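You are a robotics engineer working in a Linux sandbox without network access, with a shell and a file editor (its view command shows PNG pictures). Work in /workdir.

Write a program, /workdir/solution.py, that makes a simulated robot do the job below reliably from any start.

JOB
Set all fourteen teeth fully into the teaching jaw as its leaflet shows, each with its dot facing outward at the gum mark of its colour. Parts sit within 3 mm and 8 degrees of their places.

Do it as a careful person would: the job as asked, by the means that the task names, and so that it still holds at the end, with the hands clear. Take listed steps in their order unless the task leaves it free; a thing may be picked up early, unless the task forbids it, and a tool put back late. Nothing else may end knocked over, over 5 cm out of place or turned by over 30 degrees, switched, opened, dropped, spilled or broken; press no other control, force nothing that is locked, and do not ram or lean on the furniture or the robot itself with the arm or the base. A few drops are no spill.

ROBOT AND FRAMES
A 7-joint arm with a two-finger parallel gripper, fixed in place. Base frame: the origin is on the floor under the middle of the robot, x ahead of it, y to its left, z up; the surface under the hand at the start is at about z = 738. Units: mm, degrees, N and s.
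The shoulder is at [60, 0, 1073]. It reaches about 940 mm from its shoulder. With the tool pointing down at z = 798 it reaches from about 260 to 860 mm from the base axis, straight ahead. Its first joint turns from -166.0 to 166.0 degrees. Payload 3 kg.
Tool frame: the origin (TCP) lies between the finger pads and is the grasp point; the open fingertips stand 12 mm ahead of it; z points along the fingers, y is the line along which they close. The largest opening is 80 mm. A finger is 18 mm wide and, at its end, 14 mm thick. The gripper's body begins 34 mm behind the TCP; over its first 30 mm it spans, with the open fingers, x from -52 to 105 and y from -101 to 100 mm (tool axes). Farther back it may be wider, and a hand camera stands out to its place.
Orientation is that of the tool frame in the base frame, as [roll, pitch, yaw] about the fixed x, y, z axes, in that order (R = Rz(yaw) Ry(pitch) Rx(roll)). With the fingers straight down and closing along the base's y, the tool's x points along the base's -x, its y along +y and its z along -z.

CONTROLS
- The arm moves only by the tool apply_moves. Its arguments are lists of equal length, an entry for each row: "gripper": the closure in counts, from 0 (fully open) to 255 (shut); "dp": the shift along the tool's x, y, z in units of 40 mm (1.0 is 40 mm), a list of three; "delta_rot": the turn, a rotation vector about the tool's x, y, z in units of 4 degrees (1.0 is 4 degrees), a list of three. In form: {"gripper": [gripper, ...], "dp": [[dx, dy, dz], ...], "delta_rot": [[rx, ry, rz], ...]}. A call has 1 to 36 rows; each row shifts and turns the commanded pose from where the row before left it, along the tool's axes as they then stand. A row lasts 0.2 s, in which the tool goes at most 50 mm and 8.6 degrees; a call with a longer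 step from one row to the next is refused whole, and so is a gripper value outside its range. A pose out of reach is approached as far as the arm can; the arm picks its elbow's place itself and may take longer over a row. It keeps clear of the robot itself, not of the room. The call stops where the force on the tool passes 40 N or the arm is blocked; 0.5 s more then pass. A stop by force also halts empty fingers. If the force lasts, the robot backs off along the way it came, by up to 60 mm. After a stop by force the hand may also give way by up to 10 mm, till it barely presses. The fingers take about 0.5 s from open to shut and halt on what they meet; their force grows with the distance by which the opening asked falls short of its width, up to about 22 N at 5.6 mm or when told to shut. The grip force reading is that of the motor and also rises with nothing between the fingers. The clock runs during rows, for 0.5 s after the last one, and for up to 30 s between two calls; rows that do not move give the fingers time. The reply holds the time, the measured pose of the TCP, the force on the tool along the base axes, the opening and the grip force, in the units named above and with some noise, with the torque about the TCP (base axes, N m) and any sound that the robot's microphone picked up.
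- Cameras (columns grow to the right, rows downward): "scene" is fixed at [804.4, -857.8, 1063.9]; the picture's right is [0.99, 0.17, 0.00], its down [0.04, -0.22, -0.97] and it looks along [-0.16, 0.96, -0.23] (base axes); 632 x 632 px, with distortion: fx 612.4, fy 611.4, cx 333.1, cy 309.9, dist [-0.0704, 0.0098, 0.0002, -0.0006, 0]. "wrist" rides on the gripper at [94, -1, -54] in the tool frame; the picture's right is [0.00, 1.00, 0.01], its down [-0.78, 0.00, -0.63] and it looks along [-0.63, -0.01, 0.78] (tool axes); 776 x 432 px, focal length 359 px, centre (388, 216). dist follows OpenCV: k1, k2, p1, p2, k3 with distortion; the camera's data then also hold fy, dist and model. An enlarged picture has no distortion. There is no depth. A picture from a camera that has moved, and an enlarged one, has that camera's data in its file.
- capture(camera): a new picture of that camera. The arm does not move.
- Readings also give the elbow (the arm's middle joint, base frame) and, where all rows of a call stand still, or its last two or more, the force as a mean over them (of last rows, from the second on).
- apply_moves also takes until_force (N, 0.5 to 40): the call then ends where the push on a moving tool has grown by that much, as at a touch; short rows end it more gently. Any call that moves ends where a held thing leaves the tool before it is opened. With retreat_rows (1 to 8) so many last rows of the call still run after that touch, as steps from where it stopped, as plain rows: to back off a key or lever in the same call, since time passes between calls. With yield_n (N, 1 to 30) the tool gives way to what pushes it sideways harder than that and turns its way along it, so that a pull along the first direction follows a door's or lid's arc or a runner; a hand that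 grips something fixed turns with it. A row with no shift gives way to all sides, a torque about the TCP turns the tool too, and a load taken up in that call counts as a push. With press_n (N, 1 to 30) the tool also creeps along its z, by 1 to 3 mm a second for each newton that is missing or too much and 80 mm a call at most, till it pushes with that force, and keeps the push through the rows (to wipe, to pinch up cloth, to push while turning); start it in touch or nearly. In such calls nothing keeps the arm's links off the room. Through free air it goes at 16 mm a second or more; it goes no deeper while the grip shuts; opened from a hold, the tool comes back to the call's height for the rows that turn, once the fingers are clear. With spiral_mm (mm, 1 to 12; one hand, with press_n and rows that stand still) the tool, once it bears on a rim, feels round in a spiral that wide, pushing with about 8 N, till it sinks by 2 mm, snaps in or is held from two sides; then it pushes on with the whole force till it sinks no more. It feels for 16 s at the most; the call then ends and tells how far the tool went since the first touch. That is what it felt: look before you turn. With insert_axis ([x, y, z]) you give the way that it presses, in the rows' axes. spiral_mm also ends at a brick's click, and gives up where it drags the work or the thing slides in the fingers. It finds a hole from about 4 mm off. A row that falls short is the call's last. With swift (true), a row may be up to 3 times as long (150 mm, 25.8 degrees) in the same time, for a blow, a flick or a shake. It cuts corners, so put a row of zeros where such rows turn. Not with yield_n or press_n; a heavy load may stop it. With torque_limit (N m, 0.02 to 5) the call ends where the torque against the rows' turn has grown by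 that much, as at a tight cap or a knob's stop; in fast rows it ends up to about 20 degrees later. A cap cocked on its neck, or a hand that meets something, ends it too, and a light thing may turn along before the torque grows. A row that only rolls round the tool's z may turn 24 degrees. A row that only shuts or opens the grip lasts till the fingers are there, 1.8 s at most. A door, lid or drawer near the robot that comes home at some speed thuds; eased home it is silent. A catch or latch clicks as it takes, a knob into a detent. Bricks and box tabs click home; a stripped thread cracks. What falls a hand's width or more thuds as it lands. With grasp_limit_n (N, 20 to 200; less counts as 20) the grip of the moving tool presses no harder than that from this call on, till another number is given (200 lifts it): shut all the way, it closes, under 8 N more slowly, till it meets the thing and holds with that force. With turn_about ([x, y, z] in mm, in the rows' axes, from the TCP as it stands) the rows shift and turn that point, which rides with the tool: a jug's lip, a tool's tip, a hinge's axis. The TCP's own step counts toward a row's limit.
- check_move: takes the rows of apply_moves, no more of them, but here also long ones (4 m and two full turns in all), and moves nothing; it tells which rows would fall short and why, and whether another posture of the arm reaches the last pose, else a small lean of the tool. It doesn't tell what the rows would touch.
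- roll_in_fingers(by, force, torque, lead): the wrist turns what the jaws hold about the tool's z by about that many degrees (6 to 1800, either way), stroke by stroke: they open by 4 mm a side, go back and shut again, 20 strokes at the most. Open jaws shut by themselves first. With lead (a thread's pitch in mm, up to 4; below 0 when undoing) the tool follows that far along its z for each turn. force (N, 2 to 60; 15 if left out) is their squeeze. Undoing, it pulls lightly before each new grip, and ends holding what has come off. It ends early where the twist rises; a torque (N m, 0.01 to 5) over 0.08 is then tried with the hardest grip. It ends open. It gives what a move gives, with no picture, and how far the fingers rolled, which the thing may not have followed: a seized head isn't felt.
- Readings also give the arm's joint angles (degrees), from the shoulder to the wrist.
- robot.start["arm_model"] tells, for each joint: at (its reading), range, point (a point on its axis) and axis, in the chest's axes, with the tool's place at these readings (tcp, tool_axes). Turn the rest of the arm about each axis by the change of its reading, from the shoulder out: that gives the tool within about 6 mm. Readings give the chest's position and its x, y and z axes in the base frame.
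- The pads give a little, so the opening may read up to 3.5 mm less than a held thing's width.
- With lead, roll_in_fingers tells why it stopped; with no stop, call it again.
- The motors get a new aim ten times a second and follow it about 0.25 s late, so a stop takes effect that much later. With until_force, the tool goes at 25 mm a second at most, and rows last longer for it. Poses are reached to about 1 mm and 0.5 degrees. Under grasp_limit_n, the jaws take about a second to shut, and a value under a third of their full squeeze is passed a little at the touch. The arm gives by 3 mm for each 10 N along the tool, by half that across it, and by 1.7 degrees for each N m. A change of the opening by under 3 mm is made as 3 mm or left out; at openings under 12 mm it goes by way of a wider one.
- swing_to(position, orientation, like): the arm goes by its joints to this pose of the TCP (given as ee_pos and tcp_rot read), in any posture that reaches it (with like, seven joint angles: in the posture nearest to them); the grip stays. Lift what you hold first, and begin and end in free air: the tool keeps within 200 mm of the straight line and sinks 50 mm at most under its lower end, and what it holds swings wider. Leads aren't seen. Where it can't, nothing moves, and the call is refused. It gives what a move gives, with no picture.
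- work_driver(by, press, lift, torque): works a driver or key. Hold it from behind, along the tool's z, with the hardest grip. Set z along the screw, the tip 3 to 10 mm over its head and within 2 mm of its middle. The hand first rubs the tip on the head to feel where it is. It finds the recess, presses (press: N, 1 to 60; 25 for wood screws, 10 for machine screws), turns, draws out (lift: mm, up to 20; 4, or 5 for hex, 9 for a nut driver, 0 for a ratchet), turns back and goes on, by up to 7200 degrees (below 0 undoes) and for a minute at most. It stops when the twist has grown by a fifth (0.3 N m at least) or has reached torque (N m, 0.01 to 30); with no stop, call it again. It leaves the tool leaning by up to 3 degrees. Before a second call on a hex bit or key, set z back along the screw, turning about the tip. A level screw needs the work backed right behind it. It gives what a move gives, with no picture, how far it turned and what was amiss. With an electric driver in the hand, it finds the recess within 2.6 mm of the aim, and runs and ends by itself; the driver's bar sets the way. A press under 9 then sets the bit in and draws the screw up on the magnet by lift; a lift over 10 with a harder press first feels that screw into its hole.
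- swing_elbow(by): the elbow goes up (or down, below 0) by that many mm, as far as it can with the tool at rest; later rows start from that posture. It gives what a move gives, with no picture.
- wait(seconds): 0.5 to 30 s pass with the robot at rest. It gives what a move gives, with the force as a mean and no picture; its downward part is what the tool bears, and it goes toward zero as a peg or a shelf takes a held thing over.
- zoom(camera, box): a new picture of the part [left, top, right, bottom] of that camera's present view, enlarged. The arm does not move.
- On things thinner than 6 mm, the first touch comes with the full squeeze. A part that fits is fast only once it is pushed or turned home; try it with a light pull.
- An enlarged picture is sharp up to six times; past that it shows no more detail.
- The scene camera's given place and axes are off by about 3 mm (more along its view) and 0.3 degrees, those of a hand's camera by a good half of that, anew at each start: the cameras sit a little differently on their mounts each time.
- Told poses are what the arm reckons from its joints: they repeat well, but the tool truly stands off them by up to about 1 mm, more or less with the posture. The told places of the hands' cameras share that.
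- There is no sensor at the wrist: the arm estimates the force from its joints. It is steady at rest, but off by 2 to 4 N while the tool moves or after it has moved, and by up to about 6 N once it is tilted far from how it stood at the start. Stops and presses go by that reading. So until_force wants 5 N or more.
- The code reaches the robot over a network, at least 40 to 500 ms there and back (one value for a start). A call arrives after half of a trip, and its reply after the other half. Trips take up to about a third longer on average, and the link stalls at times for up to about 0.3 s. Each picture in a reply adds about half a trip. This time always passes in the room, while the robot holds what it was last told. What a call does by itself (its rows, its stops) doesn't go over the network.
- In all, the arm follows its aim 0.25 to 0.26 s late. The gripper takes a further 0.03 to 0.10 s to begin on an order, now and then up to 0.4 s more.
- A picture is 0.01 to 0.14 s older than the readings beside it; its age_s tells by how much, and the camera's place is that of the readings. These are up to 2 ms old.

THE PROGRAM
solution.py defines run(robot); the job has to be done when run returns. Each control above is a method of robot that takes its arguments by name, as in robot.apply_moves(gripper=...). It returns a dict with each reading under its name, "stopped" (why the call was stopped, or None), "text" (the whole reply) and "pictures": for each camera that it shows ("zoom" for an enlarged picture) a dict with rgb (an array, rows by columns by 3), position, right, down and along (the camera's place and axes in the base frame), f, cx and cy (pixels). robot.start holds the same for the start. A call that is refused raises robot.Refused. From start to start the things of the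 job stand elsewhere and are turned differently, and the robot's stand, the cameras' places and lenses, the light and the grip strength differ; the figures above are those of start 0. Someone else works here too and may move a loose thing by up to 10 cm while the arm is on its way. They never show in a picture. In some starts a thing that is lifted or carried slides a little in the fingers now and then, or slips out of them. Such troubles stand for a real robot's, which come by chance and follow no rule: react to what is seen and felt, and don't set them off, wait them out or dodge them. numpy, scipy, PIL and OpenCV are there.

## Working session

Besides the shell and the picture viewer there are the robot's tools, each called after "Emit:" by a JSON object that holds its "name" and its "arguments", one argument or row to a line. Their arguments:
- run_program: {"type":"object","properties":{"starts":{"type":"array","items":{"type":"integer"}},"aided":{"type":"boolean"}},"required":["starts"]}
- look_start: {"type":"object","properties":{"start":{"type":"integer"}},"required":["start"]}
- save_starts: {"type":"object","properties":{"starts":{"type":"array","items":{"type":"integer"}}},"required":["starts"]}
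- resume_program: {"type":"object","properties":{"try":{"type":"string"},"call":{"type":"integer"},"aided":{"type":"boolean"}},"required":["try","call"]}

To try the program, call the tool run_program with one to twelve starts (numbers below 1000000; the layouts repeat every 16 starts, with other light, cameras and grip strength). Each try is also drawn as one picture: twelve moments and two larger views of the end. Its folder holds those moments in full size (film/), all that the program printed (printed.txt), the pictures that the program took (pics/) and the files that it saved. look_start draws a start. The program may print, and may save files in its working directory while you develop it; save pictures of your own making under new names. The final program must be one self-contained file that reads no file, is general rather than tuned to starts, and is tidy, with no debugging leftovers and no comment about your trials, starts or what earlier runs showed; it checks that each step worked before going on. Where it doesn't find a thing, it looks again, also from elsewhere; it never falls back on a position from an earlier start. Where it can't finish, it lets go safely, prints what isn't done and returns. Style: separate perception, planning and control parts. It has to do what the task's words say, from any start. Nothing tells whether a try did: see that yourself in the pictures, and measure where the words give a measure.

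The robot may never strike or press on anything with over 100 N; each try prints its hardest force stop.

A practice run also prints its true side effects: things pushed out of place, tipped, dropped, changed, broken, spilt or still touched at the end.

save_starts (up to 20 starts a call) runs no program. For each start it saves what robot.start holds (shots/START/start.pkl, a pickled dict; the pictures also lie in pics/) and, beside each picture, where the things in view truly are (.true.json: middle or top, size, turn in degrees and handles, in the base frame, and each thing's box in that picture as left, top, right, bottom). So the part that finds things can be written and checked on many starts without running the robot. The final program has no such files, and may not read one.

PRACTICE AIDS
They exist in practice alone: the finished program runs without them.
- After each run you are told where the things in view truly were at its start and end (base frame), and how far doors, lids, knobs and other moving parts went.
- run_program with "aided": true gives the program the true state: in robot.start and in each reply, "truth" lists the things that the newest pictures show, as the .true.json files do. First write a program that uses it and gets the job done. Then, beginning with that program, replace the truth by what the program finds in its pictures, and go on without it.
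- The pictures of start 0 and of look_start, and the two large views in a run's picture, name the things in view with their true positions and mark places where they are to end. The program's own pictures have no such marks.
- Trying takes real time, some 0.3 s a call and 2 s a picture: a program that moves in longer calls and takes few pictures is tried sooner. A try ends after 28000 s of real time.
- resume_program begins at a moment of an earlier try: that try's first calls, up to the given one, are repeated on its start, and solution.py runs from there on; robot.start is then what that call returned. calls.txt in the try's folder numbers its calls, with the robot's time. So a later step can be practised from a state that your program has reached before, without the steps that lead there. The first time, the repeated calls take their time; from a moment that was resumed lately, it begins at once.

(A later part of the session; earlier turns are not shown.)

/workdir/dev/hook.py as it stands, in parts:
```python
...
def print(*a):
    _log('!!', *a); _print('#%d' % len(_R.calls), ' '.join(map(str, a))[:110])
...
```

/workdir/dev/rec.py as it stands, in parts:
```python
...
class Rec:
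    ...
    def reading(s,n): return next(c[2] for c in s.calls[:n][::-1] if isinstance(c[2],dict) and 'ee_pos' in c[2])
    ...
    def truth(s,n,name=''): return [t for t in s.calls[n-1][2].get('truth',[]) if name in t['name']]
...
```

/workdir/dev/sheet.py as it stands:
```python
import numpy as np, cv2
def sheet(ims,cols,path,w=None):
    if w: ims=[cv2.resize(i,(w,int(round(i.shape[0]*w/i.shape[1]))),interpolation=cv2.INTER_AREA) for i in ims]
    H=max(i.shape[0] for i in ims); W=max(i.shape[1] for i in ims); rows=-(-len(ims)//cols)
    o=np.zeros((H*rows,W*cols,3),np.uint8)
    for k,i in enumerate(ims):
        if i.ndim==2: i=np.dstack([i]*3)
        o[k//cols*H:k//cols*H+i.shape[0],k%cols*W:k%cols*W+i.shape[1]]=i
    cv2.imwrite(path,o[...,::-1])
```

```bash
cd /workdir && cat src/p0* src/p1* src/p6*; cat /tmp/mc_a.txt | head -60; cat dev/hook.py; cat build.sh
```

```text
"""Sets the fourteen teeth into the teaching jaw, in the order of its leaflet.

Shapes      what the teeth, the jaw and the hand look like
Perception  finds the jaw, the leaflet stands, the racks and each tooth's pose in the pictures
Planning    reach, clearance, and the choice of grasps, regrasps and viewpoints
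Control     moves the arm, picks, inserts, checks each step and recovers

Lengths are in mm, angles in degrees, poses are 4x4 matrices in the base frame.
"""
import heapq
import itertools
from collections import namedtuple
from functools import cached_property

import cv2
import numpy as np
from scipy import ndimage
from scipy.optimize import least_squares
from scipy.spatial import cKDTree
from scipy.spatial.transform import Rotation

# =============================================================================================
# Geometry
# =============================================================================================

UP = np.array([0.0, 0.0, 1.0])


def make_pose(position=(0, 0, 0), axes=np.eye(3)):
    pose = np.eye(4)
    pose[:3, :3], pose[:3, 3] = axes, position
    return pose


def inverse(pose):
    return make_pose(-pose[:3, 3] @ pose[:3, :3], pose[:3, :3].T)


def apply(pose, points):
    return np.asarray(points, float) @ pose[:3, :3].T + pose[:3, 3]


def shifted(pose, by):
    return make_pose(pose[:3, 3] + by, pose[:3, :3])


def turn(vector):
    """The rotation matrix of a rotation vector in degrees."""
    return cv2.Rodrigues(np.radians(np.asarray(vector, float)))[0]


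def turn_vector(axes):
    return Rotation.from_matrix(axes).as_rotvec(degrees=True)


def turned(pose, axes, pivot):
    return make_pose(pivot + axes @ (pose[:3, 3] - pivot), axes @ pose[:3, :3])


def even_steps(start, goal, shift, angle, least=1):
    """Poses that lead straight from a start to a goal, in steps no longer than given."""
    way, swing = goal[:3, 3] - start[:3, 3], turn_vector(start[:3, :3].T @ goal[:3, :3])
    count = int(np.ceil(max(length(way) / shift, length(swing) / angle, least)))
    return [make_pose(start[:3, 3] + t * way, start[:3, :3] @ turn(t * swing)) for t in np.arange(1, count + 1) / count]


def length(vector):
    return np.linalg.norm(vector, axis=-1)


def unit(vector):
    return vector / np.maximum(length(vector), 1e-9)[..., None]


def angle_between(a, b):
    return np.degrees(np.arctan2(length(np.cross(a, b)), np.dot(a, b)))


def least_turn(a, b):
    """The least rotation that takes direction a to direction b."""
    axis = np.cross(a, b)
    if length(axis) < 1e-9:
        axis = np.cross(a, [0.8, 0.6, 0.0])
    return turn(unit(axis) * angle_between(a, b))


def bearing(vector):
    return np.degrees(np.arctan2(vector[1], vector[0]))


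def towards(angle):
    return np.array([np.cos(np.radians(angle)), np.sin(np.radians(angle)), 0.0])


def wrap(angle):
    return (angle + 180.0) % 360.0 - 180.0


def tilt_of(pose):
    return angle_between(pose[:3, 2], UP)


def ramp(value, zero, one):
    return np.clip((value - zero) / (one - zero), 0.0, 1.0)


def corners(low, high):
    return np.array(list(itertools.product(*zip(low, high))), float)


def nearest_to_rays(origins, directions):
    """The point nearest to some rays, and its distance from each."""
    across = np.eye(3) - directions[:, :, None] * directions[:, None, :]
    point = np.linalg.solve(across.sum(0) + 1e-9 * np.eye(3), np.einsum("nij,nj->i", across, origins))
    return point, length(np.einsum("nij,nj->ni", across, point - origins))


# =============================================================================================
# Shapes (at scale 1; the scale of the set is measured at each start)
# =============================================================================================

# A tooth's frame: the origin is in the middle of the root's foot, z runs up to the crown and
# the dot faces -y. The jaw's frame lies in the top of the gum, with the incisors toward -y.
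#   hues    the range of its paint's hue, also in the light that the pink gum throws back
#   socket  x, y and turn of the socket on the +x side, and the distance of its gum mark
#   root    half widths on the outer and inner side, and half depth
#   rings   height, half width and half depth of the collar's foot and of the crown's sections
#   top     squareness of the sections, lean of the tip along y, and three cusp amplitudes
#   dot     height, radius and distance of its face from the axis
Kind = namedtuple("Kind", "name hues socket root rings top dot")

# In the order of the leaflet's steps. Black has no hue.
KINDS = (
    Kind("small incisor", (-8, 11), (8.54, -64.65, 12.7, 10.85), (4.28, 3.33, 4.88),
         ((14.9, 5.9, 7.2), (19.7, 6.1, 7.4), (24.5, 6.6, 8.2), (31.1, 7.3, 7.9),
          (36.9, 7.5, 5.5), (43.8, 7.3, 2.1), (44.6, 6.2, 1.1)),
         (2.5, -0.1, 0.4, 0.1, 0.1), (27.2, 2.9, 8.3)),
    Kind("large incisor", (18, 36), (24.96, -57.22, 34.7, 11.37), (4.93, 3.76, 5.20),
         ((15.0, 6.7, 7.7), (19.7, 6.8, 8.0), (24.3, 7.5, 8.8), (31.5, 8.1, 8.6),
          (37.0, 8.5, 6.3), (44.6, 8.3, 2.4), (45.5, 7.5, 1.8)),
         (2.4, -0.2, 0.3, 0.2, 0.1), (27.7, 2.9, 8.9)),
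    Kind("canine", (41, 62), (39.65, -43.43, 50.6, 13.17), (5.77, 4.30, 6.33),
         ((15.0, 7.7, 9.3), (19.8, 7.7, 9.6), (24.5, 8.4, 10.6), (32.2, 9.3, 10.4),
          (38.9, 9.5, 8.1), (45.3, 6.1, 4.1), (49.0, 1.5, 1.8)),
         (2.5, -0.4, 0.6, 0.3, -0.1), (28.8, 2.8, 10.7)),
    Kind("small premolar", (92, 160), (51.47, -25.7, 61.3, 13.45), (5.74, 4.27, 6.47),
         ((14.7, 7.6, 9.5), (19.9, 7.8, 9.9), (24.4, 8.7, 10.8), (31.2, 9.5, 10.8),
          (36.2, 9.6, 10.3), (39.0, 8.5, 9.4), (41.5, 5.6, 7.3)),
         (2.5, 0.1, -0.8, -1.2, -0.2), (26.7, 2.8, 10.9)),
    Kind("large premolar", (196, 240), (60.74, -5.44, 69.1, 14.63), (6.39, 4.72, 7.17),
         ((14.6, 8.4, 10.6), (19.7, 8.5, 11.0), (24.1, 9.7, 12.1), (31.2, 10.5, 12.0),
          (35.8, 10.4, 11.4), (38.4, 8.7, 10.1), (41.0, 5.9, 7.4)),
         (2.4, -0.1, -0.4, -0.8, -0.2), (26.4, 2.8, 12.1)),
    Kind("large molar", (252, 302), (69.09, 21.72, 76.7, 17.26), (9.79, 6.95, 8.93),
         ((14.8, 12.3, 13.2), (19.7, 12.6, 13.3), (23.1, 14.1, 14.7), (31.1, 15.8, 14.8),
          (35.7, 14.6, 13.9), (37.8, 12.4, 12.2), (38.7, 10.0, 9.0)),
         (2.7, -0.1, 0.0, 1.3, -1.7), (25.9, 2.8, 14.8)),
    Kind("small molar", None, (74.65, 53.59, 83.5, 16.48), (8.92, 6.34, 8.38),
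         ((15.1, 11.3, 12.4), (19.6, 11.5, 12.5), (22.8, 12.9, 13.9), (28.9, 14.3, 13.9),
          (33.3, 14.5, 13.4), (35.9, 12.8, 12.1), (37.4, 9.0, 8.5)),
         (2.7, 0.0, 0.1, 0.3, -1.4), (25.7, 2.8, 14.1)),
)
PAINT, IVORY = 1, 2
ROOT_CHAMFER, ROOT_CORNER = 1.0, 1.55
GUM_HEIGHT, GUM_RIM, GUM_END = 31.0, 3.6, 21.0
PLATE_HALF, PLATE_HEIGHT = (110.0, 99.0), 9.5
PLATE_MIDDLE = (0.0, 50.0, PLATE_HEIGHT - GUM_HEIGHT)
MARK_HALF = (4.55, 2.5)
SOCKET_DEPTH = 14.8
RACK_HEIGHT, RACK_PLATE = 17.0, 5.7

Part = namedtuple("Part", "points label")


class ToothShape:
    """A tooth as four convex parts: root, collar, crown and dot."""

    def __init__(self, kind, scale):
        self.kind, self.scale = kind, scale
        rings = self._rings()
        self.root = Part(self._root() * scale, PAINT)
        self.collar = Part(np.vstack(rings[:2]) * scale, PAINT)
        self.crown = Part(np.vstack(rings[1:]) * scale, IVORY)
        self.dot = Part(self._dot() * scale, PAINT)
        self.root_length = kind.rings[0][0] * scale
        self.neck = kind.rings[1][0] * scale
        self.points = np.vstack([self.root.points, self.collar.points, self.crown.points])
        self.height = self.points[:, 2].max()
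        self.radius = length(self.points[:, :2]).max()
        self.middle = UP * self.height / 2

    def _root(self):
        levels = ((0.0, -ROOT_CHAMFER), (ROOT_CHAMFER, 0.0), (self.kind.rings[0][0], 0.0))
        return np.vstack([root_outline(self.kind, grown) + UP * z for z, grown in levels])

    def _rings(self):
        squareness, lean, one, two, four = self.kind.top
        t = np.linspace(0, 2 * np.pi, 32, endpoint=False)
        r = (np.abs(np.cos(t)) ** squareness + np.abs(np.sin(t)) ** squareness) ** (-1 / squareness)
        cusps = one * np.sin(t) + two * np.cos(2 * t) + four * np.cos(4 * t)
        neck, tip = self.kind.rings[1][0], self.kind.rings[-1][0]
        rings = []
        for z, a, b in self.kind.rings:
            rise = ramp(z, neck, tip)
            rings.append(np.c_[a * r * np.cos(t), b * r * np.sin(t) + lean * rise ** 2, z + cusps * rise ** 3])
        return rings

    def _dot(self):
        z, radius, front = self.kind.dot
        t = np.linspace(0, 2 * np.pi, 16, endpoint=False)
        face = np.c_[radius * np.cos(t), np.full(16, -front), z + radius * np.sin(t)]
        return np.vstack([face, face + [0, 0.7, 0]])

    def without_root(self):
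        shape = ToothShape(self.kind, self.scale)
        shape.root = None
        return shape

    def back_to_front(self, eye):
        """The parts in the order in which they cover each other for an eye in the tooth's frame."""
        crown = [self.crown, self.dot] if eye[1] < 0 else [self.dot, self.crown]
        base = [part for part in (self.root, self.collar) if part]
        return base + crown if eye[2] > self.neck else crown + base[::-1]


def root_outline(kind, grown=0.0):
    """The rounded trapezoid of a root's section, grown by a margin."""
    outer, inner, depth = np.array(kind.root) - ROOT_CORNER
    slant = np.degrees(np.arctan2(outer - inner, 2 * depth))
    half = [np.array([x, y, 0]) + (ROOT_CORNER + grown) * towards(angle)
            for x, y, first, last in ((outer, -depth, -90, slant), (inner, depth, slant, 90))
            for angle in np.linspace(first, last, 4)]
    return np.vstack([half, np.array(half)[::-1] * [-1, 1, 1]])


def finger_boxes(gap):
    """Both fingers as boxes (low, high) in the tool frame."""
    boxes = []
    for x, y0, y1, z0, z1 in ((9, 0, 14.5, -6, 12), (9.5, 6, 20.5, -15, -6), (10.5, 11, 26.5, -34, -15)):
        boxes.append(((-x, gap / 2 + y0, z0), (x, gap / 2 + y1, z1)))
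        boxes.append(((-x, -gap / 2 - y1, z0), (x, -gap / 2 - y0, z1)))
    return boxes


def socket_pose(kind, side):
    """A socket's mouth in the jaw's frame at scale 1, with the axes of its tooth; side is 1 or -1."""
    x, y, angle, _ = kind.socket
    return make_pose((side * x, y, 0), turn(UP * side * angle))


ARCH = [(kind, -1) for kind in KINDS[::-1]] + [(kind, 1) for kind in KINDS]
MARKS = np.array([apply(socket_pose(kind, side), (0, -kind.socket[3], 0)) for kind, side in ARCH])


def gum_sections():
    """The outer and inner edge points of the gum's top, from one end of the arch to the other."""
    stations = [(ARCH[0], -GUM_END)] + [(place, 0) for place in ARCH] + [(ARCH[-1], GUM_END)]
    return np.array([apply(socket_pose(kind, side), [(x, way * (kind.socket[3] + GUM_RIM), 0) for way in (-1, 1)])
                     for (kind, side), x in stations])


class Jaw(namedtuple("Jaw", "pose scale")):
    def place(self, points):
        return apply(self.pose, np.asarray(points) * self.scale)

    def socket(self, kind, side):
        local = socket_pose(kind, side)
        return self.pose @ make_pose(local[:3, 3] * self.scale, local[:3, :3])

    def seat(self, kind, side):
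        """The pose of a tooth that is fully home."""
        return shifted(self.socket(kind, side), -UP * SOCKET_DEPTH * self.scale)

    @property
    def table(self):
        return self.pose[2, 3] - GUM_HEIGHT * self.scale


# =============================================================================================
# Perception: teeth among the other things
# =============================================================================================


class Tooth:
    """A tooth and where it is believed to be. side is 1 or -1 once it sits in the jaw."""

    def __init__(self, shape, pose):
        self.shape, self.kind, self.pose, self.side = shape, shape.kind, pose, None

    @property
    def middle(self):
        return apply(self.pose, self.shape.middle)

    @property
    def points(self):
        points = self.shape.points
        return apply(self.pose, points[points[:, 2] >= self.shape.root_length] if self.side else points)


def gum_pieces(jaw):
    sections = jaw.place(gum_sections())
    return [np.vstack(pair) for pair in zip(sections, sections[1:])]


def covered(view, things, point=None):
    """The part of a picture that the fingers and some convex things cover; given a point, only things before it."""
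    mask = view.fingers.copy()
    for points in things:
        before = point is None or length((points.mean(0) - view.eye)[:2]) < length((point - view.eye)[:2])
        if before and view.depth(points).min() > 10:
            fill_hull(mask, view.project(points), 1)
    return mask


def spread_views(views, table, point, most):
    """A few of the views that show a point: near ones, at a slant, and from different sides."""
    def merit(view):
        way = view.eye - point
        apart = min([angle_between(way, other.eye - point) for other in chosen] + [35])
        return apart * min(angle_between(way, UP), 40) * view.pixels_per_mm(point) ** 0.5 / length(way)

    chosen = []
    left = [view for view in views if view.shows(point, 25) and table.in_sight(view.eye, point)]
    while left and len(chosen) < most:
        left.sort(key=merit)
        chosen.append(left.pop())
    return chosen


def find_teeth(shape, views, table, jaw, seated):
    """The fits of what looks like loose teeth of one kind in some pictures."""
    things = gum_pieces(jaw) + [tooth.points for tooth in seated]
    spots = [(point, area) for view in views for point, area in paint_spots(view, shape, covered(view, things), table.z + 12)
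             if table.in_strip(point) and table.in_sight(view.eye, point)]
    fits = []
    for _ in range(8):
        if not spots:
            break
        points, areas = map(np.array, zip(*spots))
        near = length(points[:, None] - points) < 18
        group = near[(near @ np.sqrt(areas)).argmax()]
        spots = [spot for spot, taken in zip(spots, group) if not taken]
        place = np.average(points[group], 0, areas[group]) + UP * 10
        chosen = spread_views(views, table, place, 4)
        if len(chosen) > 1:
            fits += locate(shape, place, 24, chosen, [covered(view, things, place) for view in chosen], table.z, 8)[:1]
    return fits


def still_there(shape, pose, view, hidden):
    """Whether a picture shows a tooth within 3 mm of a pose."""
    poses = [pose, refine(shape, pose, [view], [hidden], (4, 3, 2, 1.2, 0.7), NUDGED)]
    return any(length(seen[:3, 3] - pose[:3, 3]) < 3 and presence(judge(shape, seen, [view], [hidden])) > -0.1 for seen in poses)


def fit_held(shape, guess, view, trust):
    """The pose of a tooth in the fingers. The less the trust (0 to 1) in the guess, the sooner it counts as slid."""
    views, hidden, axes = [view], [view.fingers_at(view.gap + 4)], view.tool[:3, :3]
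    starts = [(0.0, guess, GRIPPED, (2, 1.2, 0.7)), (0.11 * trust, guess, SLID, (3, 2, 1.2, 0.7, 0.7, 0.5))]
    for swing, (x, z) in itertools.product(np.vstack([np.zeros(3), 20 * np.eye(3), -20 * np.eye(3)]), ((0, 0), (4, 4), (-4, -4))):
        pose = shifted(turned(guess, turn(axes @ swing), view.tool[:3, 3]), axes @ (x, 0, z))
        starts.append((0.1 + 0.25 * trust, pose, SWUNG, (4, 3, 2, 1.2, 0.7, 0.7)))
    fits = [(doubt, judge(shape, refine(shape, pose, views, hidden, reaches, spread, axes, 0.8), views, hidden))
            for doubt, pose, spread, reaches in starts]
    best = max(fits, key=lambda entry: entry[1].score - entry[0])[1]
    return best.pose if presence(best) > -0.1 else guess


def fit_seated(shape, seat, view, neighbours):
    """The fit of a tooth in its socket, of which only the collar and the crown show."""
    shape = shape.without_root()
    views, hidden = [view], [covered(view, [tooth.points for tooth in neighbours], seat[:3, 3])]
    poses = [refine(shape, shifted(seat, UP * rise), views, hidden, (3, 2, 1.2, 0.7), SOCKETED) for rise in (0, 5, 10)]
    return max((judge(shape, pose, views, hidden) for pose in poses), key=lambda fit: fit.score)


def is_home(tooth, fit):
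    return fit is not None and fit.pose[2, 3] - tooth.pose[2, 3] < 2.0
 seed
     6
     stand 118 near 6 floor 10
     small premolar [553. 154.] t85 NONE 8s
     there is no way to take the small premolar
Traceback (most recent call last):
  File "/workdir/dev/t_sim.py", line 65, in <module>
    R,sc,F,t=scatter(s,seed); info='stand %.0f near %.0f floor %.0f'%(sc.table.stand_distance(t.points).min(),cKDTree(sc.room(t).points[:,:2]).query(t.points[:,:2])[0].min(),t.points[:,2].min()-sc.table.z)
             ~~~~~~~^^^^^^^^
  File "/workdir/dev/t_sim.py", line 47, in scatter
    rng=np.random.default_rng(seed+1000*s); R,sc,F=setup(s); i=rng.integers(14); t=sc.teeth[i]
                                                                                   ~~~~~~~~^^^
IndexError: list index out of range


# ---- development hook ----
import pickle as _pickle, time as _time, traceback as _tb, sys as _sys
_run = run
_NAMES = {k.name + ' tooth': k for k in KINDS}
_L = []
def _log(*a):
    _L.append(' '.join(str(x) for x in a))
    if _ECHO: _print(_L[-1])
_ECHO = False
_print = print
def print(*a):
    _log('!!', *a); _print('#%d' % len(_R.calls), ' '.join(map(str, a))[:110])
def _f(v, n=1): return '[' + ' '.join(('%.' + str(n) + 'f') % x for x in np.ravel(v)) + ']'
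class _Spy:
    def __init__(s, robot):
        s.r = robot; s.start = robot.start; s.Refused = robot.Refused; s.calls = []; s.truth = robot.start.get('truth', []); s.t = 0
    def __getattr__(s, name):
        def call(**k):
            t0 = _time.time()
            try: r = getattr(s.r, name)(**k)
            except s.Refused as e:
                s.calls.append((name, k, str(e))); _log('#%d REFUSED' % len(s.calls), name, e); raise
            s.t += _time.time() - t0
            c = dict(r)
            if r.get('pictures'):
                c['pictures'] = {n: dict(p, rgb=cv2.imencode('.png', p['rgb'])[1]) for n, p in r['pictures'].items()}
                s.truth = r.get('truth', [])
            else: c.pop('truth', None)
            s.calls.append((name, k, c))
            opts = {a: b for a, b in k.items() if a not in ('gripper', 'dp', 'delta_rot', 'insert_axis')}
            if name == 'check_move':
                if 'row' in str(r.get('would fall short')): _log('#%d check' % len(s.calls), r['text'][:200])
            elif name != 'zoom' and (r.get('stopped') or 'press_n' in k or (name == 'swing_to' and np.abs(np.subtract(r['joint angles'], k['like'])).max() > 4) or set(r) - _KEYS):
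                _log('#%d' % len(s.calls), name, opts, 'stopped:', r.get('stopped'), _f(r.get('ee_pos', [])), 'F', _f(r.get('wrist_force', [])), 'gap', r.get('finger_gap'), {a: r[a] for a in set(r) - _KEYS})
            return r
        return call
_KEYS = {'clock', 'ee_pos', 'tcp_rot', 'wrist_force', 'ft_torque', 'finger_gap', 'finger_force', 'joint angles', 'elbow', 'chest position', 'chest axes', 'stopped', 'text', 'pictures', 'truth', 'mean force', 'stops so far', "joints allow a turn about the tool's z of"}
def _true(shape, pose):
    m = apply(pose, shape.middle); c = [t for t in _R.truth if _NAMES.get(t['name']) is shape.kind]
    o = '%s t%.0f y%.0f' % (_f(m), tilt_of(pose), bearing(pose[:3, 0]))
    if not c: return o
    t = min(c, key=lambda t: length(m - t['centre']))
    return o + ' ERR%s t%d y%+.0f' % (_f(m - t['centre']), t['tilt'], wrap(bearing(pose[:3, 0]) - t['yaw']))
def _fit(f): return 's%.2f c%.2f p%+.2f' % (f.score, f.cover, presence(f))
def _after(owner, name, report):
    g = globals(); f = g[name] if owner is None else getattr(owner, name)
    def w(*a, **k):
        r = f(*a, **k)
        t = report(r, *a, **k)
        if t: _log('#%d' % len(_R.calls), name, t)
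        return r
    if owner is None: g[name] = w
    else: setattr(owner, name, w)
def _plan(r, self, t, *a, **k):
    plan = r
    if plan is None: return t.kind.name + ' NONE'
    g = plan.grasp; c = apply(inverse(g.held), (0, 0, 3)); tool = plan.goal @ inverse(g.held)
    return '%s h%.0f phi%.0f pitch%+.0f w%.1f open+%.0f -> %s tilt%.0f toolpitch%+.0f' % (t.kind.name, c[2] / t.shape.scale, bearing(np.abs(g.held[1, :2])), np.degrees(np.arcsin(g.tool[2, 0])), g.width, g.opening - g.width, plan.side or _f(plan.goal[:2, 3], 0), tilt_of(plan.goal), np.degrees(np.arcsin(tool[2, 0])))
def _delta(shape, a, b, axes): return 'foot%s mid%s rot%s' % (_f((b - a)[:3, 3] @ axes), _f((apply(b, shape.middle) - apply(a, shape.middle)) @ axes), _f(turn_vector(b[:3, :3] @ a[:3, :3].T) @ axes))
def _jawtrue(j):
    t = [t for t in _R.truth if t['name'] == 'teaching jaw']
    return ' true %s %s %s' % (t[0]['centre'][:2], t[0]['foot_top_z'], t[0]['yaw']) if t else ''
_after(None, 'calibrate', lambda r, s, j: 'n%d jaw %s yaw %.1f s%.4f table %.1f corr %s %s rms %.2f' % (len(s), _f(r[0].pose[:3, 3]), bearing(r[0].pose[:3, 0]), r[0].scale, r[0].table, _f(r[1][:3, 3]), _f(turn_vector(r[1][:3, :3]), 2), r[2]) + _jawtrue(r[0]))
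_after(None, 'white_gains', lambda r, *a: _f(r, 2))
_after(None, 'find_teeth', lambda r, sh, *a: sh.kind.name + ' ' + ' | '.join('%s t%.0f %s' % (_f(apply(f.pose, sh.middle), 0), tilt_of(f.pose), _fit(f)) for f in r if presence(f) > -0.15))
_after(None, 'locate', lambda r, sh, near, reach, v, *a: reach < 20 and ('n%d %s lead %.2f %s' % (len(v), _fit(r[0]), lead_of(r), _true(sh, r[0].pose)) if r else 'nothing'))
_after(None, 'fit_held', lambda r, sh, g, v, t: '%s %s gap %.1f %s' % (_fit(judge(sh, r, [v], [v.fingers_at(v.gap + 4)])), _delta(sh, g, r, v.tool[:3, :3]), v.gap, _true(sh, r)))
_after(None, 'fit_seated', lambda r, sh, g, v, n: '%s %s %s' % (_fit(r), _delta(sh, g, r.pose, g[:3, :3]), _true(sh, r.pose)))
_after(Scout, 'jaw_in', lambda r, s, v, *a: 'None' if r is None else _f((r.pose - s.jaw.pose)[:3, 3] @ v.tool[:3, :3], 2))
_after(Fitter, '_plan', _plan)
def _still(r, sh, p, v, h):
    q = refine(sh, p, [v], [h], (4, 3, 2, 1.2, 0.7), NUDGED); return '%s %s %s %s' % (r, _f((q - p)[:2, 3]), _fit(judge(sh, q, [v], [h])), _true(sh, p))
_after(None, 'still_there', _still)
_D = []
def _keep(tag):
    def f(r, sh, p, v, *a): _D.append((tag, len(_R.calls), KINDS.index(sh.kind), p, r if isinstance(r, np.ndarray) else getattr(r, 'pose', None)))
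    return f
for _n in ('still_there', 'fit_held', 'fit_seated'): _after(None, _n, _keep(_n))
_after(Scout, 'inspect', lambda r, s, t: _D.append(('inspect', len(_R.calls), KINDS.index(t.kind), t.pose, len(r))))
_after(Arm, 'slide', lambda r, s, g, step=20, **k: k and '%s err %s F %s' % (r, _f((s.pose - g)[:3, 3]), _f(s.reading['wrist_force'])))
def _leaflet(r, s):
    v = View(_R.start['pictures']['scene']); t = s.table
    p = v.project(apply(t.frame, [(x, np.median(t.feet) + y, z) for x in (-30, 520) for y, z in ((0, 0), (160, 280))]))
    lo, hi = np.clip(p.min(0) - 5, 0, 600), np.clip(p.max(0) + 5, 30, 631)
    cv2.imwrite('leaflet.png', _R.r.zoom(camera='scene', box=[*map(float, lo), *map(float, hi)])['pictures']['zoom']['rgb'][..., ::-1]); _R.calls.append(('scene', {}, {}))
_after(Fitter, 'review', lambda r, f: _leaflet(r, f.scout))
def run(robot):
    global _R
    _R = _Spy(robot); t0 = _time.time()
    try: _run(_R)
    except Exception: _log(_tb.format_exc()); _print(_tb.format_exc()[-700:])
    finally:
        _print('calls %d pics %d real %.0f robot %.0f' % (len(_R.calls), sum(c[0] == 'zoom' for c in _R.calls), _time.time() - t0, _R.t))
        if not _ECHO:
            _pickle.dump(_D, open('fits.pkl', 'wb')); open('log.txt', 'w').write('\n'.join(_L) + '\n'); _pickle.dump((robot.start, _R.calls), open('calls.pkl', 'wb'))
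#!/bin/bash
cd /workdir; cat src/p*.py > dev/sol.py; cat dev/sol.py dev/hook.py > dev/solh.py
[ "$1" = dev ] && cp dev/solh.py solution.py
[ "$1" = final ] && cp dev/sol.py solution.py
python -c "import sys; sys.path.insert(0,'/workdir/dev'); import solh"
```

```bash
cd /workdir && cat runs/011_start17/log.txt | cut -c1-300; cat dev/rec.py; ls runs/011_start17 runs/011_start17/film; ps aux | grep t_sim | head
```

```text
#11 swing_to {'position': [24.9, 490.2, 1042.7], 'orientation': [-179.8, 0.1, -92.8], 'like': [94.16085692889541, -7.7897379714278046, -1.574298762410237e-16, 131.96165913654153, -0.19502159727316368, 55.66251654882176, 7.117045989552236]} stopped: None [25.2 490.2 1042.9] F [-0.9 -1.7 1.7] gap 79.9
#13 apply_moves {} stopped: None [-192.5 442.4 1042.5] F [-0.2 0.6 -0.1] gap 79.9 {'out of reach, approached as far as the arm can': "row 9 (row 9: the arm would meet the robot's body; short by 32.0 mm and 3.0 degrees)"}
#14 REFUSED swing_to it found no way there; nothing moved
!! Setback: the robot refused: it found no way there; nothing moved.
#24 REFUSED swing_to it found no way there; nothing moved
!! Setback: the robot refused: it found no way there; nothing moved.
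#38 REFUSED swing_to it found no way there; nothing moved
!! Setback: the robot refused: it found no way there; nothing moved.
!! Not done; not in the jaw: small incisor, small incisor, large incisor, large incisor, canine, canine, small premolar, small premolar, large premolar, large premolar, large molar, large molar, small molar, small molar.
"""Rec('009_start4'): recorded run; .view(n) is the View of call number n (1-based)."""
import sys,pickle,re,glob; sys.path.insert(0,'/workdir/dev')
import numpy as np, cv2, sol
from sheet import sheet
np.set_printoptions(precision=1,suppress=True,linewidth=170)
def toolpose(r): return sol.make_pose(r['ee_pos'],sol.Rotation.from_euler('xyz',r['tcp_rot'],degrees=True).as_matrix())
def nums(t): return np.array(t.split(),float)
class Rec:
    def __init__(s,name):
        s.dir=sorted(glob.glob('/workdir/runs/*'+name))[-1]; s.start,s.calls=pickle.load(open(s.dir+'/calls.pkl','rb')); s.log=open(s.dir+'/log.txt').read()
        m=re.findall(r'calibrate n\d+ jaw \[(.*?)\] yaw (\S+) s(\S+) table \S+ corr \[(.*?)\] \[(.*?)\]',s.log)
        s.corr=np.eye(4); s.gains=np.ones(3)
        if m: m=m[-1]; s.jaw=sol.Jaw(sol.make_pose(nums(m[0]),sol.turn(sol.UP*float(m[1]))),float(m[2])); s.corr=sol.make_pose(nums(m[3]),sol.turn(nums(m[4])))
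        m=re.findall(r'white_gains \[(.*?)\]',s.log)
        if m: s.gains=nums(m[-1])
        s.pics=[i+1 for i,c in enumerate(s.calls) if c[0]=='zoom']
    def reading(s,n): return next(c[2] for c in s.calls[:n][::-1] if isinstance(c[2],dict) and 'ee_pos' in c[2])
    def view(s,n):
        p=dict(s.calls[n-1][2]['pictures']['zoom']); p['rgb']=cv2.imdecode(p['rgb'],1); r=s.reading(n)
        return sol.View(p,s.corr,s.gains,toolpose(r),r['finger_gap'])
    def truth(s,n,name=''): return [t for t in s.calls[n-1][2].get('truth',[]) if name in t['name']]
    def table(s): return sol.Table([s.view(n) for n in s.pics[:1]+s.pics[2:6]],s.jaw)
def img(v): return v.rgb.clip(0,255).astype(np.uint8)
def draw(im,v,shape,pose,col=(0,255,0)):
    l=sol.outline(shape,pose,v,0.5)
    for p in v.project(sol.apply(pose,l.points)): cv2.circle(im,(int(p[0]*8),int(p[1]*8)),6,col,-1,cv2.LINE_AA,3)
    return im
def mask(im,m,col=(255,0,255)):
    im[cv2.morphologyEx(m,cv2.MORPH_GRADIENT,np.ones((2,2)))>0]=col; return im
if __name__=='__main__':
    r=Rec(sys.argv[1]); ns=[int(a) for a in sys.argv[2:]]; c=min(len(ns),2 if len(ns)<=4 else 3)
    sheet([img(r.view(min(p for p in r.pics if p>=n))) for n in ns],c,'/workdir/pics/a.png',min(776,1200//c))
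runs/011_start17:
calls.pkl
calls.txt
film
film.png
fits.pkl
log.txt
pics
printed.txt
solution.py

runs/011_start17/film:
00_0s.png
01_5s.png
02_13s.png
03_19s.png
04_29s.png
05_34s.png
06_46s.png
07_51s.png
08_56s.png
09_69s.png
10_78s.png
11_78s.png
agent     3812  0.0  0.0   4320  2660 ?        S    14:01   0:00 grep t_sim
```

```bash
cd /workdir && python - <<'E'
import cv2,glob,numpy as np
fs=sorted(glob.glob('runs/011_*/leaflet.png')); print(fs)
ims=[cv2.imread(f) for f in fs]; print([i.shape for i in ims])
ims=[cv2.resize(i,(640,400)) for i in ims]
while len(ims)%3: ims.append(ims[0]*0)
cv2.imwrite('pics/a.png',np.vstack([np.hstack(ims[i:i+3]) for i in range(0,len(ims),3)]))
E
```

```text
['runs/011_start16/leaflet.png', 'runs/011_start19/leaflet.png', 'runs/011_start21/leaflet.png', 'runs/011_start22/leaflet.png', 'runs/011_start24/leaflet.png', 'runs/011_start25/leaflet.png', 'runs/011_start27/leaflet.png', 'runs/011_start28/leaflet.png', 'runs/011_start30/leaflet.png']
[(632, 632, 3), (632, 632, 3), (632, 632, 3), (632, 632, 3), (632, 632, 3), (632, 632, 3), (632, 632, 3), (632, 632, 3), (632, 632, 3)]
```

View /workdir/pics/a.png

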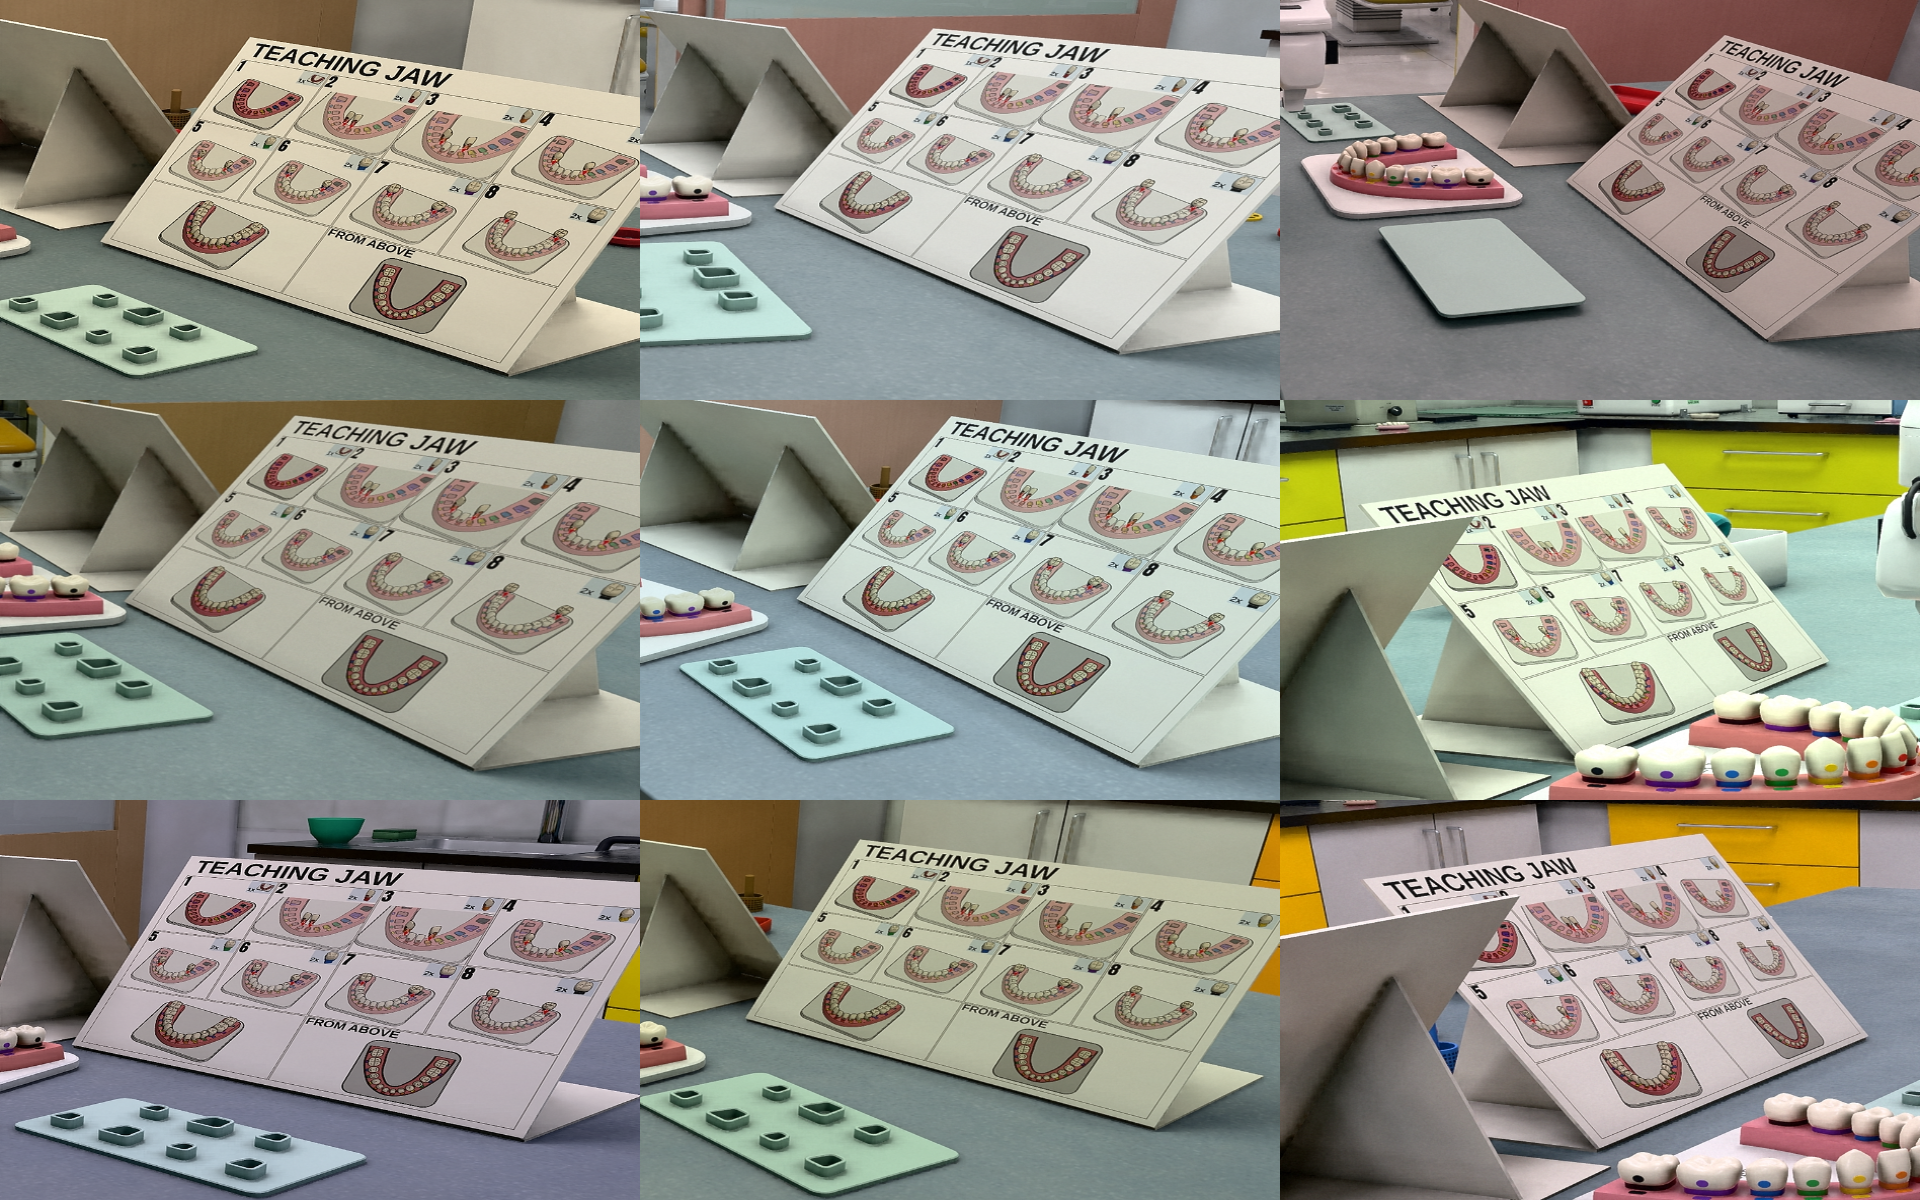

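```bash
cd /workdir && export OMP_NUM_THREADS=1; cat src/p2* src/p3*; cat runs/011_start17/calls.txt | head -16 | cut -c1-150; python - <<'E'
import sys; sys.path.insert(0,'dev')
from rec import *
r=Rec('011_start17'); print(r.pics)
for n in r.pics: print(n, r.reading(n)['ee_pos'], r.reading(n)['tcp_rot'], [(t['centre'],t['yaw']) for t in r.truth(n,'teaching jaw')])
E
python dev/rec.py 011_start17 1 3 5 7
```

```text
# =============================================================================================
# Perception: pictures and colours
# =============================================================================================


def camera_pose(picture):
    axes = np.stack([picture["right"], picture["down"], picture["along"]], 1)
    return make_pose(picture["position"], Rotation.from_matrix(axes).as_matrix())


def sample(image, pixels, outside=0.0):
    """Bilinear samples of an image at a two-dimensional array of pixel places."""
    pixels = np.clip(pixels, -1e4, 1e4).astype(np.float32)
    return cv2.remap(image, pixels[..., 0], pixels[..., 1], cv2.INTER_LINEAR,
                     borderMode=cv2.BORDER_CONSTANT, borderValue=(outside,) * 4)


def fill_hull(image, pixels, value):
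    hull = cv2.convexHull(np.round(np.clip(pixels, -2e4, 2e4) * 8).astype(np.int32))
    cv2.fillConvexPoly(image, hull, value, shift=3)


def blobs(mask, least_area):
    """The middles and areas of a mask's connected pieces."""
    _, _, stats, middles = cv2.connectedComponentsWithStats(mask.astype(np.uint8))
    return [(middle, area) for middle, area in zip(middles[1:], stats[1:, 4]) if area >= least_area]


class View:
    """One picture with its camera, and maps of how much each pixel looks like each material."""

    def __init__(self, picture, correction=np.eye(4), gains=np.ones(3), tool=None, gap=80.0):
        self.picture, self.gains, self.tool, self.gap = picture, gains, tool, gap
        self.pose = camera_pose(picture) @ correction
        self.eye = self.pose[:3, 3]
        self.f = picture["f"]
        self.centre = np.array([picture["cx"], picture["cy"]]) - 0.5
        self.size = np.array(picture["rgb"].shape[1::-1])
        self._paints = {}

    def depth(self, points):
        return (points - self.eye) @ self.pose[:3, 2]

    def project(self, points):
        local = (points - self.eye) @ self.pose[:3, :3]
        return self.centre + self.f * local[..., :2] / np.maximum(local[..., 2:], 1e-3)

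    def ray(self, pixels):
        local = (np.asarray(pixels, float) - self.centre) / self.f
        return unit(local @ self.pose[:3, :2].T + self.pose[:3, 2])

    def on_level(self, pixels, z):
        ray = self.ray(pixels)
        return self.eye + ray * (z - self.eye[2]) / np.minimum(ray[..., 2:], -1e-3)

    def pixels_per_mm(self, point):
        return self.f / max(self.depth(point), 1.0)

    def shows(self, point, margin=0.0):
        """Whether a point lies that many mm inside the picture, and not behind a finger."""
        pixel, edge = self.project(point), margin * self.pixels_per_mm(point)
        if self.depth(point) < 20 or (pixel < edge).any() or (pixel > self.size - 1 - edge).any():
            return False
        return not self.fingers[int(pixel[1]), int(pixel[0])]

    @cached_property
    def fingers(self):
        return self.fingers_at(self.gap)

    def fingers_at(self, gap):
        mask = np.zeros(self.size[::-1], np.uint8)
        if self.tool is not None:
            for low, high in finger_boxes(gap):
                box = corners(np.subtract(low, (1.5, 0.6, 1.5)), np.add(high, (1.5, 0.6, 1.5)))
                fill_hull(mask, self.project(apply(self.tool, box)), 1)
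        return mask

    @cached_property
    def rgb(self):
        return cv2.GaussianBlur((self.picture["rgb"] * self.gains).astype(np.float32), (0, 0), 0.7)

    @cached_property
    def hsv(self):
        hue, saturation, value = cv2.split(cv2.cvtColor(self.rgb, cv2.COLOR_RGB2HSV))
        return hue, saturation * value / (value + 8), value

    @cached_property
    def exposure(self):
        return np.clip(np.median(self.hsv[2][::8, ::8]) / 120, 0.9, 1.4)

    @cached_property
    def ivory(self):
        red, green, blue = cv2.split(self.rgb)
        _, saturation, value = self.hsv
        return (ramp((red - blue) / (red + green + blue + 1), 0.0, 0.02) * ramp(saturation, 0.45, 0.33)
                * ramp((red - green) / (red + 1), 0.2, 0.12) * ramp(value, 35, 55))

    @cached_property
    def pink(self):
        hue, saturation, value = self.hsv
        return (ramp(np.abs(wrap(hue + 5)), 32, 24) * ramp(saturation, 0.14, 0.22)
                * ramp(saturation, 0.68, 0.58) * ramp(value, 70, 100))

    def paint(self, kind):
        if kind.name not in self._paints:
            hue, saturation, value = self.hsv
            value = value / self.exposure
            if kind.hues is None:
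                purplish = self.rgb[..., ::2].min(2) - self.rgb[..., 1]
                match = ramp(value, 42, 24) * ramp(saturation * value, 24, 16) * ramp(purplish, 5, 2)
            else:
                astray = np.abs(wrap(hue - sum(kind.hues) / 2)) - (kind.hues[1] - kind.hues[0]) / 2
                match = ramp(astray, 5, 0) * ramp(saturation, 0.42, 0.6) * ramp(value, 16, 30)
            self._paints[kind.name] = match
        return self._paints[kind.name]


# =============================================================================================
# Perception: the jaw, and the hand camera's calibration
# =============================================================================================

GUM_COLOUR = np.array([215, 135, 150])
MARK_COLOURS = dict(zip(KINDS, np.array([(195, 62, 70), (222, 128, 78), (230, 192, 85), (88, 162, 105),
                                         (78, 116, 195), (148, 94, 190), (75, 74, 80)])))

Sighting = namedtuple("Sighting", "view marks pixels")


def plane_grid(frame, xs, ys):
    x, y = np.meshgrid(xs, ys)
    return apply(frame, np.stack([x, y, np.zeros_like(x)], -1))


def pink_places(view, level):
    """Places within the arm's reach at which a picture shows something pink, the largest first."""
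    found = blobs(cv2.morphologyEx(view.pink, cv2.MORPH_CLOSE, np.ones((7, 7))) > 0.5, 60)
    places = [view.on_level(pixel, level) for pixel, _ in sorted(found, key=lambda blob: -blob[1])]
    return [place for place in places if 300 < length(place[:2]) < 950]


def guess_jaw(view, level, scales):
    """The jaw that best explains the pink in a picture, to a few mm, or None."""
    cell = 3.0
    xs = np.arange(-480, 481, cell)
    grid = plane_grid(make_pose(view.on_level(view.size / 2, level)), xs, xs)
    pink = sample(view.pink, view.project(grid))
    pink = cv2.GaussianBlur(cv2.morphologyEx(pink, cv2.MORPH_CLOSE, np.ones((9, 9))), (0, 0), 1.0)
    sections, half = gum_sections(), 50
    pink = np.pad(pink, half)
    row, column = np.unravel_index(cv2.blur(pink, (60, 60))[half:-half, half:-half].argmax(), grid.shape[:2])
    rows, columns = (slice(max(at - 30, 0), at + 31 + 2 * half) for at in (row, column))
    # The gum's flank shows as a second band, shifted toward the eye.
    flank = (view.eye - grid[row, column]) * (GUM_HEIGHT - PLATE_HEIGHT) / (view.eye[2] - level + GUM_HEIGHT)
    best, jaw = 0.45, None
    for scale, yaw in itertools.product(scales, range(0, 360, 3)):
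        band = np.zeros((2 * half + 1,) * 2, np.float32)
        edges = sections @ turn(UP * yaw).T * scale
        ring = np.vstack([edges[:, 0], edges[::-1, 1]])
        for shift in (0, flank * scale):
            cv2.fillPoly(band, [np.round(((ring + shift)[:, :2] / cell + half) * 8).astype(np.int32)], 1.0, shift=3)
        _, match, _, (u, v) = cv2.minMaxLoc(cv2.matchTemplate(pink[rows, columns], band, cv2.TM_CCOEFF_NORMED))
        if match > best:
            best, jaw = match, Jaw(make_pose(grid[rows.start + v, columns.start + u], turn(UP * yaw)), scale)
    return jaw


def find_marks(view, jaw, reach, hidden):
    """The gum marks that show within reach (mm) of where the jaw would have them."""
    cell = 0.2
    half = np.array(MARK_HALF) * jaw.scale
    columns, rows = np.round((half + 1.0) / cell).astype(int)
    x, y = np.meshgrid(np.arange(-columns, columns + 1) * cell, np.arange(-rows, rows + 1) * cell)
    beyond = np.hypot(np.maximum(np.abs(x) - half[0] + 2, 0), np.maximum(np.abs(y) - half[1] + 2, 0)) - 2
    slack = int(reach / cell)
    xs, ys = (np.arange(-n - slack, n + slack + 1) * cell for n in (columns, rows))
    marks, pixels = [], []
    for index, (kind, side) in enumerate(ARCH):
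        frame = make_pose(jaw.place(MARKS[index]), jaw.socket(kind, side)[:3, :3])
        if sample(hidden, view.project(plane_grid(frame, x[0, ::4], y[::4, 0])), 1).any():
            continue
        soft = 0.15 + 1.2 / view.pixels_per_mm(frame[:3, 3])
        patch = sample(view.rgb, view.project(plane_grid(frame, xs, ys))) @ unit(MARK_COLOURS[kind] - GUM_COLOUR)
        match = cv2.matchTemplate(np.float32(patch - patch.mean()), np.float32(ramp(beyond, soft, -soft)),
                                  cv2.TM_CCOEFF_NORMED)
        _, best, _, (u, v) = cv2.minMaxLoc(match)
        if best > 0.8 and 0 < u < 2 * slack and 0 < v < 2 * slack:
            fine = [0.5 * (c - a) / max(2 * b - a - c, 1e-6) for a, b, c in (match[v, u - 1:u + 2], match[v - 1:v + 2, u])]
            marks.append(index)
            pixels.append(view.project(apply(frame, np.r_[(np.add((u, v), fine) - slack) * cell, 0])))
    return Sighting(view, np.array(marks, int), np.reshape(pixels, (-1, 2)))


def align(source, target, stretch):
    """The turn, scale and shift in the plane that take source points to target points."""
    a, b = (p[:, 0] + 1j * p[:, 1] for p in (source, target))
    factor = np.vdot(a - a.mean(), b - b.mean()) / np.vdot(a - a.mean(), a - a.mean())
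    factor = factor if stretch else factor / abs(factor)
    return factor, b.mean() - factor * a.mean()


def track_jaw(view, jaw, reach, hidden, least=4, stretch=False):
    """The jaw as the gum marks of one picture place it, with those marks; (None, None) if too few agree."""
    seen = find_marks(view, jaw, reach, hidden)
    if len(seen.marks) < least:
        return None, None
    level = jaw.pose[2, 3]
    model, found = MARKS[seen.marks] * jaw.scale, view.on_level(seen.pixels, level)

    def fitted(chosen):
        factor, shift = align(model[chosen], found[chosen], stretch)
        return Jaw(make_pose((shift.real, shift.imag, level), turn(UP * np.angle(factor, deg=True))),
                   jaw.scale * abs(factor))

    tolerance = 0.6 + 0.8 / view.pixels_per_mm(found.mean(0))
    agreeing = max((length(fitted(list(pair)).place(MARKS[seen.marks]) - found) < tolerance
                    for pair in itertools.combinations(range(len(found)), 2)), key=np.sum)
    if agreeing.sum() < least:
        return None, None
    return fitted(agreeing), Sighting(view, seen.marks[agreeing], seen.pixels[agreeing])


def detect_jaw(view, level, scale=None):
    """Finds the jaw anywhere in a picture, taking the gum's top to be at the given level."""
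    jaw = guess_jaw(view, level, [scale] if scale else np.arange(0.9, 1.3, 0.06))
    for reach, least in ((8, 4), (3, 6)):
        if jaw is not None:
            jaw, _ = track_jaw(view, jaw, reach, view.fingers, least, stretch=scale is None)
    return jaw


def calibrate(sightings, jaw):
    """The jaw and the error of the camera's mount that fit all sightings, and the misfit in pixels."""
    told = [camera_pose(seen.view.picture) for seen in sightings]

    def unpack(x):
        return Jaw(make_pose(x[:3], turn(UP * x[3])), x[4] / 100), make_pose(x[5:8], turn(x[8:11]))

    def misses(x):
        trial, correction = unpack(x)
        gaps = []
        for seen, pose, wobble in zip(sightings, told, x[11:].reshape(-1, 3)):
            local = apply(inverse(pose @ correction), trial.place(MARKS[seen.marks]) + wobble)
            gaps.append(seen.view.centre + seen.view.f * local[:, :2] / local[:, 2:] - seen.pixels)
        return np.concatenate(gaps).ravel()

    first = np.r_[jaw.pose[:3, 3], bearing(jaw.pose[:3, 0]), 100 * jaw.scale, np.zeros(6 + 3 * len(told))]
    x = least_squares(lambda x: np.r_[misses(x) / 0.25, x[5:8] / 2.5, x[8:11] / 0.2, x[11:] / 0.3], first).x
    return *unpack(x), np.sqrt(np.mean(misses(x) ** 2))


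def white_gains(views, jaw):
    """Channel gains that make the jaw's white plate grey."""
    patch = plane_grid(np.eye(4), np.linspace(-25, 25, 12), np.linspace(-10, 90, 24))
    points = jaw.place(patch - UP * (GUM_HEIGHT - PLATE_HEIGHT))
    colours = np.vstack([sample(view.picture["rgb"], view.project(points)).reshape(-1, 3) for view in views])
    colours = colours[(colours.min(1) > 100) & (colours[:, 0] < 1.12 * colours[:, 1])].astype(float)
    if len(colours) < 50:
        return np.ones(3)
    glare = np.maximum(colours.max(1), 248) + 0.1 * (colours.max(1) > 248) * colours.sum(1)
    white = np.median(colours[glare <= np.sort(glare)[49]], 0)
    return white.mean() / white


1 3.0 s apply_moves
2 4.0 s swing_to
3 5.3 s swing_to
4 5.3 s zoom
5 8.8 s apply_moves
6 8.9 s zoom
7 13.2 s apply_moves
8 13.2 s zoom
9 16.9 s apply_moves
10 18.1 s swing_to
11 19.3 s swing_to
12 19.3 s zoom
13 23.8 s apply_moves
14 29.1 s apply_moves
15 30.2 s swing_to
16 31.5 s swing_to
[4, 6, 8, 12, 20, 22, 30, 32, 34, 36]
4 [460.3, 246.5, 1043.2] [-180.0, 0.2, -151.7] [([550.0, 336.0, 754.0], -45.0)]
6 [620.6, 402.9, 1042.9] [-179.9, 0.0, -147.2] [([550.0, 336.0, 754.0], -45.0)]
8 [266.8, 409.7, 1043.3] [179.9, -0.2, -122.8] [([550.0, 336.0, 754.0], -45.0)]
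12 [25.2, 490.2, 1042.9] [-179.8, 0.1, -92.9] [([550.0, 336.0, 754.0], -45.0)]
20 [460.5, 247.7, 1043.6] [-179.9, 0.0, -151.7] [([550.0, 336.0, 754.0], -45.0)]
22 [620.7, 403.1, 1042.1] [-179.9, 0.2, -147.1] [([550.0, 336.0, 754.0], -45.0)]
30 [461.0, 249.1, 1042.4] [-179.9, 0.0, -151.4] [([550.0, 336.0, 754.0], -45.0)]
32 [620.8, 402.9, 1042.8] [-179.9, 0.0, -147.1] [([550.0, 336.0, 754.0], -45.0)]
34 [-196.5, 447.6, 1043.2] [179.9, 0.0, -66.4] [([550.0, 336.0, 754.0], -45.0)]
36 [-394.3, 290.7, 1042.3] [-179.9, -0.3, -36.4] [([550.0, 336.0, 754.0], -45.0)]
```

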